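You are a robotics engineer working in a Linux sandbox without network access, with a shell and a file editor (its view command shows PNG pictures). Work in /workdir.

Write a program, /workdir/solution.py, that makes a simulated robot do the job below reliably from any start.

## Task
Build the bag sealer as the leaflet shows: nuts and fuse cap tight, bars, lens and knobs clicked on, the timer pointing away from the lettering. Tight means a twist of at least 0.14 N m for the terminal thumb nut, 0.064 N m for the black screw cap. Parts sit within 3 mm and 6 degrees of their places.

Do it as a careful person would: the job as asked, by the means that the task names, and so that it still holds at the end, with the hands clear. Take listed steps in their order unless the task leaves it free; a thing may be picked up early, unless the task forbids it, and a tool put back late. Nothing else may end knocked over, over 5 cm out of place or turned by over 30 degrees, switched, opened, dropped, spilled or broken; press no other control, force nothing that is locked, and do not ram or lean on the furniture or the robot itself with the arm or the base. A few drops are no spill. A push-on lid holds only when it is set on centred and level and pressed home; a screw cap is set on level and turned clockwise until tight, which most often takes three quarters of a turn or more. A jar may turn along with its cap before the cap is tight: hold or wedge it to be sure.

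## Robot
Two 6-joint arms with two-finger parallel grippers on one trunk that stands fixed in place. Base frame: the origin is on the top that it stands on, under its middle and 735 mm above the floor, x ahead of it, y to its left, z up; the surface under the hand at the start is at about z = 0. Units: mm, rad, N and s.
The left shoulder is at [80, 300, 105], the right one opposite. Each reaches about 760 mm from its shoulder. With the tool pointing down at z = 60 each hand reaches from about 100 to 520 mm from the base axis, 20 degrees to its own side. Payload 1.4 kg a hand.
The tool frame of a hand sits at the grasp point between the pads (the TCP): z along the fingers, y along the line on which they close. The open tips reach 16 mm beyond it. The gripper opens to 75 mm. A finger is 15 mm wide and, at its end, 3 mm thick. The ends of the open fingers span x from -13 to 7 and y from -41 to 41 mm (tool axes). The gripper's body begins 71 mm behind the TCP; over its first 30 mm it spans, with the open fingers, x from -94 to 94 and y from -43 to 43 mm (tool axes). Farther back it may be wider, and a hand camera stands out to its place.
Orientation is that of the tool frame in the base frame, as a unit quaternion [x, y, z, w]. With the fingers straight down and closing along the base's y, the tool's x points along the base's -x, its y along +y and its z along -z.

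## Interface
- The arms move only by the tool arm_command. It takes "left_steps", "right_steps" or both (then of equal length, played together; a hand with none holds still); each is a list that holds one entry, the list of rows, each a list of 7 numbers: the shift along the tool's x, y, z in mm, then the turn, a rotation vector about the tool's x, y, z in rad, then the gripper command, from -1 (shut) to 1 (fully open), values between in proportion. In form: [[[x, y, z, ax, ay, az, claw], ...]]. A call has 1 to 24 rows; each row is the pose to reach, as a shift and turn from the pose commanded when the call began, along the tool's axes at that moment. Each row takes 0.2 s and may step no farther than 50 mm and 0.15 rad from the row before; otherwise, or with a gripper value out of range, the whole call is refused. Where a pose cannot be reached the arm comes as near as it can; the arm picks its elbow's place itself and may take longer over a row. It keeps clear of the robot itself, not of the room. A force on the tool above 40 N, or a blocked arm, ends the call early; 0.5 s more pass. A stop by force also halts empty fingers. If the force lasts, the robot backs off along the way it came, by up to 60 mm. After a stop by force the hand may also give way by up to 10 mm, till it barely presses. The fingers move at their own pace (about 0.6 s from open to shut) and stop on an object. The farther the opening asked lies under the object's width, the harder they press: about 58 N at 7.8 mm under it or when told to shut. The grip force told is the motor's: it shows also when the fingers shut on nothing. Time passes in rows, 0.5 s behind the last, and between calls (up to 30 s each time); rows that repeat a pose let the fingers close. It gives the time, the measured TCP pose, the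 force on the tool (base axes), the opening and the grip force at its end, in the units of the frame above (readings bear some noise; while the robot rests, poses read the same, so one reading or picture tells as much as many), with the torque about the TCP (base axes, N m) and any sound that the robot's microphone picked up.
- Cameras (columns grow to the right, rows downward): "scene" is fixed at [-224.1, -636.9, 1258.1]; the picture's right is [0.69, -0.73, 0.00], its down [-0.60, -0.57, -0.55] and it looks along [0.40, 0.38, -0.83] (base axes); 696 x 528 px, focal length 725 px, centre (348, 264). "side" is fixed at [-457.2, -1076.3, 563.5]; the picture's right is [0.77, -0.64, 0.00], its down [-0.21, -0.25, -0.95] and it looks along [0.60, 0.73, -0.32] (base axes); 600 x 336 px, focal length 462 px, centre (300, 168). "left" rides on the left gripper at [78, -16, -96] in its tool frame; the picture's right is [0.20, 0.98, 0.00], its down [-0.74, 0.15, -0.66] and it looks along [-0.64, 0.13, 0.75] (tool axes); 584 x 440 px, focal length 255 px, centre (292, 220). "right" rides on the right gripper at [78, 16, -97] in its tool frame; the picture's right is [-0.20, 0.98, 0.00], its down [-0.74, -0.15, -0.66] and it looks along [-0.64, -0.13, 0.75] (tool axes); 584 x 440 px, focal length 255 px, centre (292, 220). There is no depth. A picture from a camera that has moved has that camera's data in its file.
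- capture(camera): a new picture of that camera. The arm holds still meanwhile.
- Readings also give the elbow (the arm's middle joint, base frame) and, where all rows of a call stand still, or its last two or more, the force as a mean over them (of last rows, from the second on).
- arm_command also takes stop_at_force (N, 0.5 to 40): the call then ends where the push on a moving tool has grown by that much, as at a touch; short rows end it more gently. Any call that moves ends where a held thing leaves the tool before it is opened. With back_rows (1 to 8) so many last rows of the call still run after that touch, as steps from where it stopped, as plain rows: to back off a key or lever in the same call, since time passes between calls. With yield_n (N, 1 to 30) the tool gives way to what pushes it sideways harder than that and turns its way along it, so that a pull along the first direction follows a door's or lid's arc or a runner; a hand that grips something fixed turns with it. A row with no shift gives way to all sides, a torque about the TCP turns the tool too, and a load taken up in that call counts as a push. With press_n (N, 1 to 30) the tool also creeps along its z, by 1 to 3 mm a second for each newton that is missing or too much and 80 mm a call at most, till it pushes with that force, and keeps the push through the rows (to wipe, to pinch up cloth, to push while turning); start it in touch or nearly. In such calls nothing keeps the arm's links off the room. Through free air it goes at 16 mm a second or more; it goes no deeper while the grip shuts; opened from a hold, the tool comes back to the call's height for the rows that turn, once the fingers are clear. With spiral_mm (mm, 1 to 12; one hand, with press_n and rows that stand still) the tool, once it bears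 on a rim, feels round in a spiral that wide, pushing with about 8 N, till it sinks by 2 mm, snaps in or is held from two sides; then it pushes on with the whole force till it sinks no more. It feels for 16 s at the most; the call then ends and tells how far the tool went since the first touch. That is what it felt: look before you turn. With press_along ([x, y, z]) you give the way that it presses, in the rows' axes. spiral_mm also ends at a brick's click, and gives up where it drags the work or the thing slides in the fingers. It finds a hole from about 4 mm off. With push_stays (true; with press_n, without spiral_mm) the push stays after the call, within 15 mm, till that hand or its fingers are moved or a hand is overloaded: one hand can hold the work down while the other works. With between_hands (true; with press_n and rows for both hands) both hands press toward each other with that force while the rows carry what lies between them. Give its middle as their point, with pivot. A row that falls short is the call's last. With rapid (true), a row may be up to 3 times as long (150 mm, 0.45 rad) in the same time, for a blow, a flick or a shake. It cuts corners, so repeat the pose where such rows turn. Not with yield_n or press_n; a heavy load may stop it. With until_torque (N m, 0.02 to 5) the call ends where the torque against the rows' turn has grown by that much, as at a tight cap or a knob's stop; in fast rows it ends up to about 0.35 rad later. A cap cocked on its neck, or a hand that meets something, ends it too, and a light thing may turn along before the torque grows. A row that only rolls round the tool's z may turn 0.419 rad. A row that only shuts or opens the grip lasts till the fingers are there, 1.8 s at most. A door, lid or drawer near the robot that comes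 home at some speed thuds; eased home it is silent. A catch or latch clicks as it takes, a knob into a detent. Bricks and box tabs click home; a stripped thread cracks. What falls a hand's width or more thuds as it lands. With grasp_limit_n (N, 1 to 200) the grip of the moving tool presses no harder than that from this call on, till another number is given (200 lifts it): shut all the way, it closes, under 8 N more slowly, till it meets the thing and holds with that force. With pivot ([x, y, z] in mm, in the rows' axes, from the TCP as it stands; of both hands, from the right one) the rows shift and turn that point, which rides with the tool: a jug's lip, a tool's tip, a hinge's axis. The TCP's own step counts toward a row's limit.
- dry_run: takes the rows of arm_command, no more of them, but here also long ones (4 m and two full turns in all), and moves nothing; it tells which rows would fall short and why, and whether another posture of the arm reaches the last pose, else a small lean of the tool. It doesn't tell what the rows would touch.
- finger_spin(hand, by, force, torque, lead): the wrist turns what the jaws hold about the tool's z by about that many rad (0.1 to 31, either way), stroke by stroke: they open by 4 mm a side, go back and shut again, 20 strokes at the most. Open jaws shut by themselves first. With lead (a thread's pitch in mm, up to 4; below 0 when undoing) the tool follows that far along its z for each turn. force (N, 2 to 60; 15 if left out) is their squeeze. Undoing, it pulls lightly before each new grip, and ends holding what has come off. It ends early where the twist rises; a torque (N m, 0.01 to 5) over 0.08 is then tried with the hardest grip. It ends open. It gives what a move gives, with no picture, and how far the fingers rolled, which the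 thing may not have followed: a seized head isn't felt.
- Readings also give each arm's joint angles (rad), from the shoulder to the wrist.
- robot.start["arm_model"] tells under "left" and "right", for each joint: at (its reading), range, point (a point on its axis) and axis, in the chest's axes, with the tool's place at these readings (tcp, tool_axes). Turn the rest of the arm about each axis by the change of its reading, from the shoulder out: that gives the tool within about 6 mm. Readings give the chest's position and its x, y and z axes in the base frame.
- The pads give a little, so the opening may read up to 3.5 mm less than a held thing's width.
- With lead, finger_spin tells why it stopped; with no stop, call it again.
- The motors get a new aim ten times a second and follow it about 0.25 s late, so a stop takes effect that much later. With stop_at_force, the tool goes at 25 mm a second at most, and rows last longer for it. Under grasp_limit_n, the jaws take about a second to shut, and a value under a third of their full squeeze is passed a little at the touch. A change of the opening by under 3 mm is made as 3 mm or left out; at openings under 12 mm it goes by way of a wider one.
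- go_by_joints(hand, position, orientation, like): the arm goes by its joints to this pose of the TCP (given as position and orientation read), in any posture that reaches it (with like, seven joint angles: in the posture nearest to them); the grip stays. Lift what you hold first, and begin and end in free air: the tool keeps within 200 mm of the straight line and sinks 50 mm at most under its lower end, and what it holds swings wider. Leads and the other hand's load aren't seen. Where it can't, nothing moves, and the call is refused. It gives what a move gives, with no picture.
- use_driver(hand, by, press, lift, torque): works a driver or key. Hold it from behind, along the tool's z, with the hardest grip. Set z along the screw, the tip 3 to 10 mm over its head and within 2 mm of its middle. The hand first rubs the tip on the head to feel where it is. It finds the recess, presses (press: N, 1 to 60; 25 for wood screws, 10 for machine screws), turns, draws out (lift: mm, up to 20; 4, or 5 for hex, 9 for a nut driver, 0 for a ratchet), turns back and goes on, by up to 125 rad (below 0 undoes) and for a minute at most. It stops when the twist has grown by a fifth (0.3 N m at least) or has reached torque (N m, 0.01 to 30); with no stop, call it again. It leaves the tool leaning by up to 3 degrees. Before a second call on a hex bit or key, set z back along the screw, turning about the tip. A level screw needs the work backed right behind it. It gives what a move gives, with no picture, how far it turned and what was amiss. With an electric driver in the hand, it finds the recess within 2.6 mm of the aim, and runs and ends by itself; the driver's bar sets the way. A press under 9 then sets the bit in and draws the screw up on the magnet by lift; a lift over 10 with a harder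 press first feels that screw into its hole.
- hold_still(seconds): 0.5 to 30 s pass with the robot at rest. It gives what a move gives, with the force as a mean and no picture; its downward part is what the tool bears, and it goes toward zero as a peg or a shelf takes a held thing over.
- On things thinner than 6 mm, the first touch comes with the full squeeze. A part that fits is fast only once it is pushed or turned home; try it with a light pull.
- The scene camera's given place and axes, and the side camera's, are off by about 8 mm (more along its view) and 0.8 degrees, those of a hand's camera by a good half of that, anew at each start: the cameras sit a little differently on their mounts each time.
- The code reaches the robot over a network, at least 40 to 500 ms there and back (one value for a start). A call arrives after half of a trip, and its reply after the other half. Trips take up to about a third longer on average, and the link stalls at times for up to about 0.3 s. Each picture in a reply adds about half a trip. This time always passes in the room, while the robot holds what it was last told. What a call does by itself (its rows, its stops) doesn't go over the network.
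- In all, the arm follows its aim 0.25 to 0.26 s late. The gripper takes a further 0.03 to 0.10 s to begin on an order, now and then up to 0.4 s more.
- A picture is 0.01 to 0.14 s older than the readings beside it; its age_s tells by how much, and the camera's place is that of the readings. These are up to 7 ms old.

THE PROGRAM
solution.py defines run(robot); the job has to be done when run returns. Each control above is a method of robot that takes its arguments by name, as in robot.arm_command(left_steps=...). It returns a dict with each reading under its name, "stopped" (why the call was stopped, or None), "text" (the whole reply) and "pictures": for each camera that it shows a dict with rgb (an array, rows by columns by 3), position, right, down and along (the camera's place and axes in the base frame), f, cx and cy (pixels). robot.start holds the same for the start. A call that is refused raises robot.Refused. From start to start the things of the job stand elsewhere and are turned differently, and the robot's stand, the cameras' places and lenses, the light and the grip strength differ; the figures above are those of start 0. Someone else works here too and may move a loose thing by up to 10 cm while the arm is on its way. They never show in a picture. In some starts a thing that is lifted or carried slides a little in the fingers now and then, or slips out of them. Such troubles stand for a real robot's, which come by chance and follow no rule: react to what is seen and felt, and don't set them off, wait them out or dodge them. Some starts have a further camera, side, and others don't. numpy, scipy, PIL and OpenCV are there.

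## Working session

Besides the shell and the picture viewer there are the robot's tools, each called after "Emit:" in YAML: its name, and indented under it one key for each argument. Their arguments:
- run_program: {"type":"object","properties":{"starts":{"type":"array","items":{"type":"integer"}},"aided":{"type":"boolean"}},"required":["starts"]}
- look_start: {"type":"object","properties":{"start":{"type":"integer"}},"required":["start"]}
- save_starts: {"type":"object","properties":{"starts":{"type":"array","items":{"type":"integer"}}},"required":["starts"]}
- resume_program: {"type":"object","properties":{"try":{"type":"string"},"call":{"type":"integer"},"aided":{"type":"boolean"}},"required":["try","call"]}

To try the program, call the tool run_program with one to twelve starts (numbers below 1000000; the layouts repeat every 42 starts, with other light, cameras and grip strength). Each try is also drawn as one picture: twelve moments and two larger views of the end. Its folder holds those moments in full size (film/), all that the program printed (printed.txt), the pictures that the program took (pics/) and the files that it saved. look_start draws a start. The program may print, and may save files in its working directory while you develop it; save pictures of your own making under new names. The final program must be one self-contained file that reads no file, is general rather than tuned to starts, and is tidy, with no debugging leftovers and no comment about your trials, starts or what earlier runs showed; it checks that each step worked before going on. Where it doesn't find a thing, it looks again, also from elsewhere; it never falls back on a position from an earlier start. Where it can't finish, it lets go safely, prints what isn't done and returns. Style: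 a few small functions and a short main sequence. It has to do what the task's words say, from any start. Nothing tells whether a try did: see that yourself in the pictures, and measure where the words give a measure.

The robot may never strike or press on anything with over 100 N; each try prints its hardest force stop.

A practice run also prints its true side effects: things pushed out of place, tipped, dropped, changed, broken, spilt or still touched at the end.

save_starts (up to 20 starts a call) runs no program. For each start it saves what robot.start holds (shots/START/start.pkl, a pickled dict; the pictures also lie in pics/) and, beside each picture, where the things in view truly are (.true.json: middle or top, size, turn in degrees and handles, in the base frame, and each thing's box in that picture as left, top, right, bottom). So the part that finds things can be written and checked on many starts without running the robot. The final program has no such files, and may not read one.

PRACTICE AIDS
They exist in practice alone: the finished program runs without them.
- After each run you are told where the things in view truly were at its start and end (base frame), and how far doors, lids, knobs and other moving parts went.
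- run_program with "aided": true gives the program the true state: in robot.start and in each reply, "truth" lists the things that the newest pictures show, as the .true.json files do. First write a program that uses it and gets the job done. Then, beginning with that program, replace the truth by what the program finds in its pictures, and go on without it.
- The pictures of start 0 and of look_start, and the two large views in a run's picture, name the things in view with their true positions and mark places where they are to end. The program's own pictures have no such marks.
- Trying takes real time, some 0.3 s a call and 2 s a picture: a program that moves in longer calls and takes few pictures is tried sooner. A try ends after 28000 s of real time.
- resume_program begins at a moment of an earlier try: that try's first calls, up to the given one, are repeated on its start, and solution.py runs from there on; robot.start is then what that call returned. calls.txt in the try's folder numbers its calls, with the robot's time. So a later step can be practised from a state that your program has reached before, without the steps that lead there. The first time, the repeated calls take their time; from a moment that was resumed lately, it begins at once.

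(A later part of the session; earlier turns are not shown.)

```bash
cd /workdir; ls; cat mk.sh; wc src/*.py
```

```text
__pycache__
dev.py
kin.py
lg.sh
mk.sh
mont.py
ov.sh
pics
pk.sh
runs
shots
sn.py
solution.py
src
start0
tmp
#!/bin/bash
cd /workdir/src; f=""; for n in a_geom b_kin c_see d_models e_cal f_arm g_plan h_cell i_find j_move k_main x_log x_truth "$@"; do [ -f $n.py ] && f="$f $n.py"; done; cat $f > ../solution.py; python3 -m py_compile ../solution.py
   152    784   6248 src/a_geom.py
    62    396   3251 src/b_kin.py
   205   1430  10319 src/c_see.py
    93    828   5612 src/d_models.py
    42    167   2806 src/e1.py
    26     94   1742 src/e10.py
    10     32    582 src/e2.py
    27     79   1677 src/e3.py
    36     94   2233 src/e4.py
    23     67   1787 src/e5.py
    29     94   1590 src/e6.py
    15     51   1143 src/e7.py
    18     57   1049 src/e8.py
    12     44    765 src/e9.py
    15    116    791 src/e_cal.py
   219   1260  11218 src/f_arm.py
   299   2444  17898 src/g_plan.py
   165   1123   9403 src/h_cell.py
   266   1996  14834 src/i_find.py
   313   1827  14784 src/j_move.py
   104    364   3538 src/k_main.py
    25     80   1393 src/x_arm0.py
    56    172   3088 src/x_core.py
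    53    221   3554 src/x_dev.py
    20     61    618 src/x_filter.py
    22    103   1571 src/x_log.py
    51    234   3720 src/x_truth.py
    94    562   5725 src/x_vis0.py
  2452  14780 132939 total
```

```bash
cd /workdir; cat src/j_move.py src/k_main.py
```

```text
# ---------------------------------------------------------------- taking a part and laying it down

def clamped(part, grip, hold):
    """How a part that lies between the open fingers will sit once they have shut on it."""
    rolls = part.round and abs(grip.tool[2, 1]) < 0.5
    axis, contact = hold[:3, :3] @ (Z if rolls else grip.tool[:3, 1]), place(hold, grip.contact)
    return pose(contact * [1, 0, 1], np.cross(axis, unit(axis * [1, 0, 1]) if rolls else Y)) @ pose(-contact) @ hold


def reach_for(cell, arm, part, grip):
    """Comes down round a part step by step, looking at it after each. False if it proves to lie the other way round."""
    known, views, lean = part.T, [], 0.5 if part.steady else 4
    arm.open(cell.ground(part).opening(known @ grip.tool, grip.width))
    top = cell.approach(arm, known @ grip.tool, 40)
    cov = doubt((3, 3, 2 * part.sharp), (lean, lean, 4 if part.round else 1.5), inv(known) @ pose(place(known, part.middle)))
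    if part.round:
        cov[5] = cov[:, 5] = 0
    for height in [*range(top, 30, -25), 14, 0]:
        goal = arm.raised(part.T @ grip.tool, height)
        arm.creep(goal)
        if height < 30:
            arm.settle(arm.forward(goal), place(inv(grip.tool), part.ends(0) / 3 + grip.contact), 1.2)
        views.append(arm.look())
        found = fit(part.shape, known, cov, views, cell.scenery(part), (0.3, 0.1), 300)
        part.T = pointed(part, moved(known, found.steps[-1]), views[-1:], 30)
        log('    see h%d'%height,np.array(found.supports)*100, twist(inv(known)@part.T)*DEG, 'miss', twist(inv(arm.tool)@part.T@grip.tool)*DEG)
        snap(views[-1],[(part.shape,part.T)],'p_'+part.name)
        if found.supports[-1] < 0.6 * part.sure:
            raise Trouble(f"the {part.name} is not where it was")
        if height == 14 and turn_round(part, views):
            arm.creep(arm.raised(arm.tool, 30))
            return False
    return True


def pick(cell, arm, part, grip):
    """Grips the part that lies between the fingers, lifts it and looks how it sits."""
    arm.hold = arm.taken = clamped(part, grip, inv(arm.tool) @ part.T)
    arm.grip, arm.source = grip, part.T
    if norm(place(arm.hold, grip.contact) - place(inv(grip.tool), grip.contact)) > 6:
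        raise Trouble(f"the fingers did not get round the {part.name}")
    arm.shut(part.squeeze)
    log('  gap', arm.gap, 'width', grip.width, arm.reply[arm.side+'_grasp_force'])
    if not arm.holds:
        arm.open(grip.width + 10)
        raise Trouble(f"the fingers did not shut on the {part.name} alone")
    arm.load, part.T, part.handled = part, None, True
    if within(arm, part.depth):
        draw_out(arm)
    arm.creep(arm.raised(arm.tool, 25))
    cell.measure(arm, arm.look())


def release(cell, arm):
    """Opens the fingers and takes them away: upward, or backward where one of them lies under the part."""
    part, tool = arm.load, arm.tool
    part.T, part.steady, arm.load = arm.held, False, None
    arm.open(min(cell.ground(part).opening(tool, arm.grip.width), arm.grip.width + 12))
    under = abs(tool[2, 1])
    arm.creep(arm.raised(tool @ at(0, 0, -8 - 25 * under), 20 * (1 - under)))


def set_down(cell, arm, T):
    """Lays the held part down in about this pose, which may be a little aslant, and lets it go."""
    part, tool = arm.load, T @ inv(arm.hold)
    if np.isinf(effort(arm, tool[None], cell.ground(), arm.grip.width)):
        tool = T @ arm.grip.tool
    floor = place(landed(cell, part, T), part.points)[:, 2].min()
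    top = cell.approach(arm, tool, 25)
    cell.measure(arm, arm.look())
    tool = at(0, 0, floor - place(tool @ arm.hold, part.points)[:, 2].min()) @ tool
    tool = at(0, 0, max(0, -1 - cell.ground().clearance(tool, arm.gap + 6, 1))) @ tool
    for height in (*range(top, 10, -20), 3, -2):
        arm.creep(arm.raised(tool, height), 3)
    release(cell, arm)
    part.T = landed(cell, part, part.T)


# ---------------------------------------------------------------- putting a part in its place

# where to try a part, in mm from its seat: along the camera's view, where a picture tells least, and across it
PECKS = np.array([(0, 0), (0.9, 0.4), (0, -0.4), (1.8, 0), (-0.9, 0), (0, 0.9), (0, -0.9), (-1.8, 0)])


def heights(arm, seat):
    """How far the ends of the held part still are from a seat, along the way in."""
    return place(inv(seat) @ arm.held, arm.load.ends(0))[:, 2]


def within(arm, height):
    """Whether the held part is on its way in, at less than this height over its seat."""
    ends = arm.load.ends(0)
    misses = place(inv(arm.load.goal) @ arm.held @ arm.load.symmetries, ends) - ends
    return ((norm(misses[..., :2] * arm.load.care, axis=2) < 5.5) & (misses[..., 2] > -3.5) & (misses[..., 2] < height)).all(1).any()


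def way_in(arm, entry):
    """The turn, for each mm, of the one joint that moves the part's tip most nearly along its way in; and a frame with z along that move."""
    _, axes, points = arm.chain.links(arm.joints(entry @ inv(arm.hold)))
    moves = np.cross(axes, place(entry, arm.load.tip * Z) - points) @ entry[:3, :3]
    k = 1 if entry[2, 2] > 0.9 else abs(unit(moves)[:5, 2]).argmax()
    return np.eye(6)[k] / moves[k, 2], entry @ pose(turn=np.cross(Z, unit(moves[k] / moves[k, 2])))


def before(arm, entry, distance):
    """The joint angles that hold the part this far before its entry: the last 8 mm on the arc of one joint, the rest above."""
    q = arm.joints(entry @ inv(arm.hold)) + min(distance, 8) * way_in(arm, entry)[0]
    return arm.raised(arm.forward(q), max(distance - 8, 0))


def take_bearings(cell, arm):
    """Looks where the hand is, how the part sits in it, and how the thing stands that is to take the part."""
    view, base = cell.locate(arm), arm.load.base
    cell.measure(arm, view)
    if base is not cell.body:
        others = cell.scenery(base) + [(arm.load.shape, arm.held)]
        base.T = fit(base.shape, base.T, doubt((0.5, 0.5, 0.3), (0.7, 1, 0.4)), [view], others, count=800).T
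        log('    base',twist(inv(base.goal)@base.T)*DEG)


def line_up(cell, arm, spot, care):
    """Brings the part to 5 mm before a spot over its seat, till the picture shows it there; care weighs the miss in x and y."""
    part = arm.load
    for _ in range(5):
        take_bearings(cell, arm)
        entry = part.goal @ pose(spot)
        goal, points = arm.forward(before(arm, entry, 5)), place(arm.hold, part.ends(part.tip))
        frame = way_in(arm, entry)[1][:3, :3] * [*care, 1]
        miss = (place(goal, points) - place(arm.tool, points)) @ frame
        log('  miss', miss.ravel(), 'tilt %.1f'%angle(goal[:3,2],arm.tool[:3,2]), 't', arm.reply['t'])
        if norm(miss[:, :2], axis=1).max() < 0.55 and abs(miss[:, 2]).max() < 2.8:
            return
        arm.settle(goal, points, 0.4, frame)


def enter(arm, entry):
    """Moves the part 3 mm past an entry by one joint alone, so that friction keeps the other joints where they are."""
    rate, length = -way_in(arm, entry)[0], heights(arm, entry).mean() + 3
    aim, q = arm.chain.solve(np.array([arm.aim, arm.read]))[0]
    steps = np.outer(np.minimum(np.arange(2, max(length, 0) + 4, 2), length), rate)
    arm.play(np.where(rate != 0, q + arm.lead(q, np.sign(rate)) + steps, aim))


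def wiggle(arm, force):
    """Pushes lightly and rocks the wrist round, to free a part that has caught."""
    push, around = arm.strain(force), np.arange(16) * np.pi / 4
    rocking = np.outer(np.cos(around), [0, 0, 0, 1, 0, 0]) + np.outer(np.sin(around), [0, 0, 0, 0, 1, 1])
    arm.bear(np.vstack([push + rocking * (arm.lead(arm.q, np.ones(6)) + 0.008), push, push]))


def slide_in(arm, seat):
    """Feeds the part toward its seat, to its stop or till it will go no farther."""
    part, least, stalls = arm.load, np.inf, 0
    while (left := heights(arm, seat).mean() - part.stop) > 0.8:
        step = min(left + 2, 6)
        stalls = 0 if left < least - 0.3 * step else stalls + 1
        if stalls and (left < 2.5 or stalls > 2 or part.hinged):
            return
        if stalls:
            wiggle(arm, -seat[:3, 2] * (4 * stalls if part.push else 4))
            state(arm,seat,'  wiggled')
        least, left = min(least, left), heights(arm, seat).mean() - part.stop
        arm.creep(arm.joints(seat @ at(0, 0, part.stop + max(left - step, -2)) @ inv(arm.hold)), 2.5)
        state(arm,seat,'  slid')


def insert(cell, arm):
    """Brings the held part before its seat, slides it in and pushes it home; where it catches, draws back and aims anew."""
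    part, entry = arm.load, arm.load.goal @ at(0, 0, arm.load.depth)
    top = cell.approach(arm, arm.forward(before(arm, entry, 8)), 20)
    take_bearings(cell, arm)
    for distance in (*range(top + 8, 15, -20), 6):
        arm.creep(before(arm, entry, distance))
    away, pushes = unit(-(inv(arm.hold) @ arm.mount)[:3, 3] * [1, 1, 0]), 0
    for offset in PECKS @ [away, np.cross(Z, away)]:
        line_up(cell, arm, offset + part.depth * Z, part.care)
        seat, arm.sounds = part.goal @ pose(offset), ""
        state(arm,seat,'  lined')
        enter(arm, seat @ at(0, 0, part.depth))
        state(arm,seat,'  entered')
        slide_in(arm, seat)
        take_bearings(cell, arm)
        state(arm,part.goal,'  looked')
        truth_log(cell,arm,part)
        if arm.clicked or within(arm, part.guided):
            if bed(cell, arm) if part.hinged else push_home(arm):
                return
            pushes += 1
        draw_out(arm)
        if pushes > 2 or angle(arm.hold[:3, 2], arm.grip.tool[2, :3]) > 8:
            break
    if part.name == "pin":
        lever = next(other for other in cell.parts if other.hinged)
        lever.done, lever.suspect = False, True
    raise Trouble(f"the {part.name} does not go in")


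def bed(cell, arm):
    """Lowers the lever's hub into its saddle and works it to the bottom, to which it does not slide by itself. True if it lies there."""
    part = arm.load
    arm.creep(before(arm, part.goal, 7))
    line_up(cell, arm, Z, (1, 0.3))
    state(arm,part.goal,'  over bed')
    enter(arm, part.goal @ pose(Z))
    state(arm,part.goal,'  entered bed')
    truth_log(cell,arm,part)
    for shift in (-5, 5, 0):
        arm.creep(arm.joints(part.goal @ at(shift, 0, -4) @ inv(arm.hold)), 2.5)
        state(arm,part.goal,'  rocked')
        truth_log(cell,arm,part)
    arm.relax()
    take_bearings(cell, arm)
    state(arm,part.goal,'  bedded')
    truth_log(cell,arm,part)
    return within(arm, 4)


def draw_out(arm):
    """Takes the held part back along its way in, to before its entry."""
    part, tool, now = arm.load, arm.tool, heights(arm, arm.load.goal).mean()
    for height in np.r_[now + 12:part.depth:12, part.depth + 7]:
        arm.creep(arm.joints(pose((height - now) * part.goal[:3, 2]) @ tool))


def push_home(arm):
    """Pushes the part harder and harder, till a step past its click or with the most that it needs. False if it does not stay clicked."""
    way, forces = -arm.held[:3, 2], range(10, arm.load.push + 1, 4)
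    try:
        for force in forces:
            last = arm.clicked or force == forces[-1]
            arm.press(force * way)
            state(arm,arm.load.goal,'  push %d'%force)
            if last:
                arm.relax()
                state(arm,arm.load.goal,'  relaxed')
                if arm.clicked:
                    break
    except Trouble:
        arm.relax()
    return arm.clicked or not arm.load.clicks


def inspect(cell, arm, part, height):
    """Looks where a part lies that has been let go and should be this high over its seat."""
    view, frame = cell.locate(arm), pose(part.middle)
    exact, loose = (fit(part.shape, T, doubt(mm, degrees, frame), [view], cell.scenery(part), count=500)
                    for T, mm, degrees in ((part.goal @ at(0, 0, height), (0.7, 0.7, 0.4), 1), (part.T, (2.5, 2.5, 2), 3)))
    found, least = (loose, 0.48) if loose.support > exact.support + 0.06 else (exact, 0.33)
    part.T = found.T
    log('  inspect %.2f %.2f'%(exact.support,loose.support),twist(inv(part.goal)@exact.T)*DEG,twist(inv(part.goal)@loose.T)*DEG)
    snap(view,[(part.shape,part.T)],'r_'+part.name)
    truth_log(cell,arm,part)
    if found.support < least:
        part.forget()
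        raise Trouble(f"the {part.name} is not where it was let go")


def in_place(part, height):
    """Whether a part is seen to lie at its seat, or no more than this high over it."""
    ends, slack = (part.ends(0), 1.8) if part.name == "pin" else (part.ends(part.middle[2]), 1)
    for T in inv(part.goal) @ part.T @ part.symmetries:
        miss = place(T, ends) - ends
        if angle(T[:3, 2], Z) < 8 * slack and norm(miss[:, :2], axis=1).max() < 2.4 * slack and miss[:, 2].mean() < height + 2.4:
            return True
    return False


# ---------------------------------------------------------------- screwing

IDLE_TWIST = 0.11  # N m that the joints' friction may add to the reading


def stroke(arm, part, path):
    """Grips the part, turns it along a path and opens. True if it resists with more twist than it needs, or the grip slips on it."""
    arm.shut(part.squeeze)
    if not arm.holds:
        raise Trouble(f"the fingers did not shut on the {part.name} alone")
    try:
        arm.trace(path + arm.strain(-2 * Z))
        tight = arm.reply[arm.side + "_wrist_torque"][2] > part.twist + IDLE_TWIST
    except Trouble as trouble:
        if "left the tool" not in str(trouble):
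            raise
        tight = True
    r=arm.reply; log('  stroke',tight,'gap',arm.gap,r[arm.side+'_grasp_force'],'torque',r[arm.side+'_wrist_torque'],'F',r[arm.side+'_wrist_force'],'lag',arm.lag*1000,'t',r['t'])
    arm.open(arm.grip.width + 12)
    return tight


def tighten(cell, part):
    """Turns a nut or cap clockwise, stroke by stroke, down its thread and on till it has three times been felt to be tight."""
    arm, grip, tools = best_stroke(cell, part)
    log('stroke',arm.side,len(tools)*7.5,'lean %.0f'%angle(tools[0,:3,2],-Z))
    arm.open(grip.width + 12)
    top = cell.approach(arm, tools[0], 25)
    cell.locate(arm)
    for height in (*range(top, 10, -20), 0):
        arm.creep(arm.raised(tools[0], height))
    cell.locate(arm)
    path, tight, arm.grip = arm.solve(tools)[0], 0, grip
    for _ in range(11 * 48 // len(tools)):
        arm.settle(tools[0], place(inv(grip.tool), [grip.contact]), 1.5)
        part.thread -= (len(tools) - 1) / 48
        tight += stroke(arm, part, path) and part.thread < 0
        if tight == 3:
            break
        arm.trace(path[abs(path - arm.q).max(1).argmin() + 1::-1])
    arm.creep(arm.raised(arm.tool, 25))
    inspect(cell, arm, part, 0)
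    if tight < 3 or not in_place(part, 0):
        raise Trouble(f"the {part.name} does not come tight")


# ---------------------------------------------------------------- the job

def look_round(cell):
    """Finds the furniture and all parts that are not yet mounted."""
    cell.survey()
    find_furniture(cell)
    for part in cell.parts:
        if part.done:
            part.T = part.goal
        elif part.name == "fuse" and part.T is None:
            part.T = cell.trays[1].T @ SOCKET @ at(0, 0, 6)
    seek(cell, [part for part in cell.parts if not part.done], cell.views)
    cell.known = True
    dev_report(cell)


def let_go(cell):
    """Puts back what a hand still holds, and lifts both hands."""
    for arm in cell.arms:
        with contextlib.suppress(Trouble):
            if arm.load and norm((arm.held - arm.load.goal)[:3, 3]) < arm.load.depth + 4:
                draw_out(arm)
        with contextlib.suppress(Trouble):
            if arm.load and arm.holds:
                set_down(cell, arm, arm.source)
        with contextlib.suppress(Trouble):
            if arm.claw < -0.99:
                if arm.load:
                    arm.load.T, arm.load = cell.ground().drop(arm.load, arm.held), None
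                arm.open(arm.gap + 12)
            arm.creep(arm.raised(arm.tool, 30))


def move(cell, part):
    """One move of a part: into its place, or to where it can be gripped better."""
    try:
        arm, grip, part.T, goal, final = checked_plan(cell, part)
        part.shun(arm, grip)
        if not reach_for(cell, arm, part, grip):
            return
    except Trouble:
        part.forget()
        raise
    pick(cell, arm, part, grip)
    if not final:
        set_down(cell, arm, goal)
        truth_log(cell,arm,part)
        return
    part.seat = inv(part.base.T) @ goal
    insert(cell, arm)
    try:
        release(cell, arm)
    finally:
        part.done, part.suspect = part.clicks and arm.clicked, False
    truth_log(cell,arm,part)
    if not part.clicks:
        inspect(cell, arm, part, part.loose)


def advance(cell, part):
    """Takes a part one step nearer to being mounted."""
    if part.T is None:
        raise Trouble(f"the {part.name} is not to be seen")
    if part.clicks or part.suspect or not in_place(part, part.loose):
        return move(cell, part)
    if part.twist:
        tighten(cell, part)
    part.done = True


def build(cell):
    """Mounts the parts in their order; after any trouble, looks round anew and goes on from what is there."""
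    while part := next((part for part in cell.parts if not part.done), None):
        if not part.tries: log('==',part.name,'t',max(a.reply['t'] for a in cell.arms),'cpu %.0f'%time.process_time())
        dev_cap(cell)
        part.tries += 1
        if part.tries > 18:
            raise Trouble(f"the {part.name} could not be mounted")
        try:
            if not cell.known or part.T is None:
                look_round(cell)
            advance(cell, part)
        except Trouble as trouble:
            log('TROUBLE',trouble)
            let_go(cell)
            cell.known = False
        if part.done:
            part.T = part.goal


def run(robot):
    watch(robot)
    cell = Cell(robot)
    try:
        build(cell)
    except (Trouble, robot.Refused) as trouble:
        print(f"Stopped, as {trouble}. Not done:", ", ".join(part.name for part in cell.parts if not part.done))
        let_go(cell)
    for arm in cell.arms:
        with contextlib.suppress(Trouble):
            cell.travel(arm, posture(arm, *PARKED))
    log('end t',max(a.reply['t'] for a in cell.arms),'cpu',time.process_time())
```

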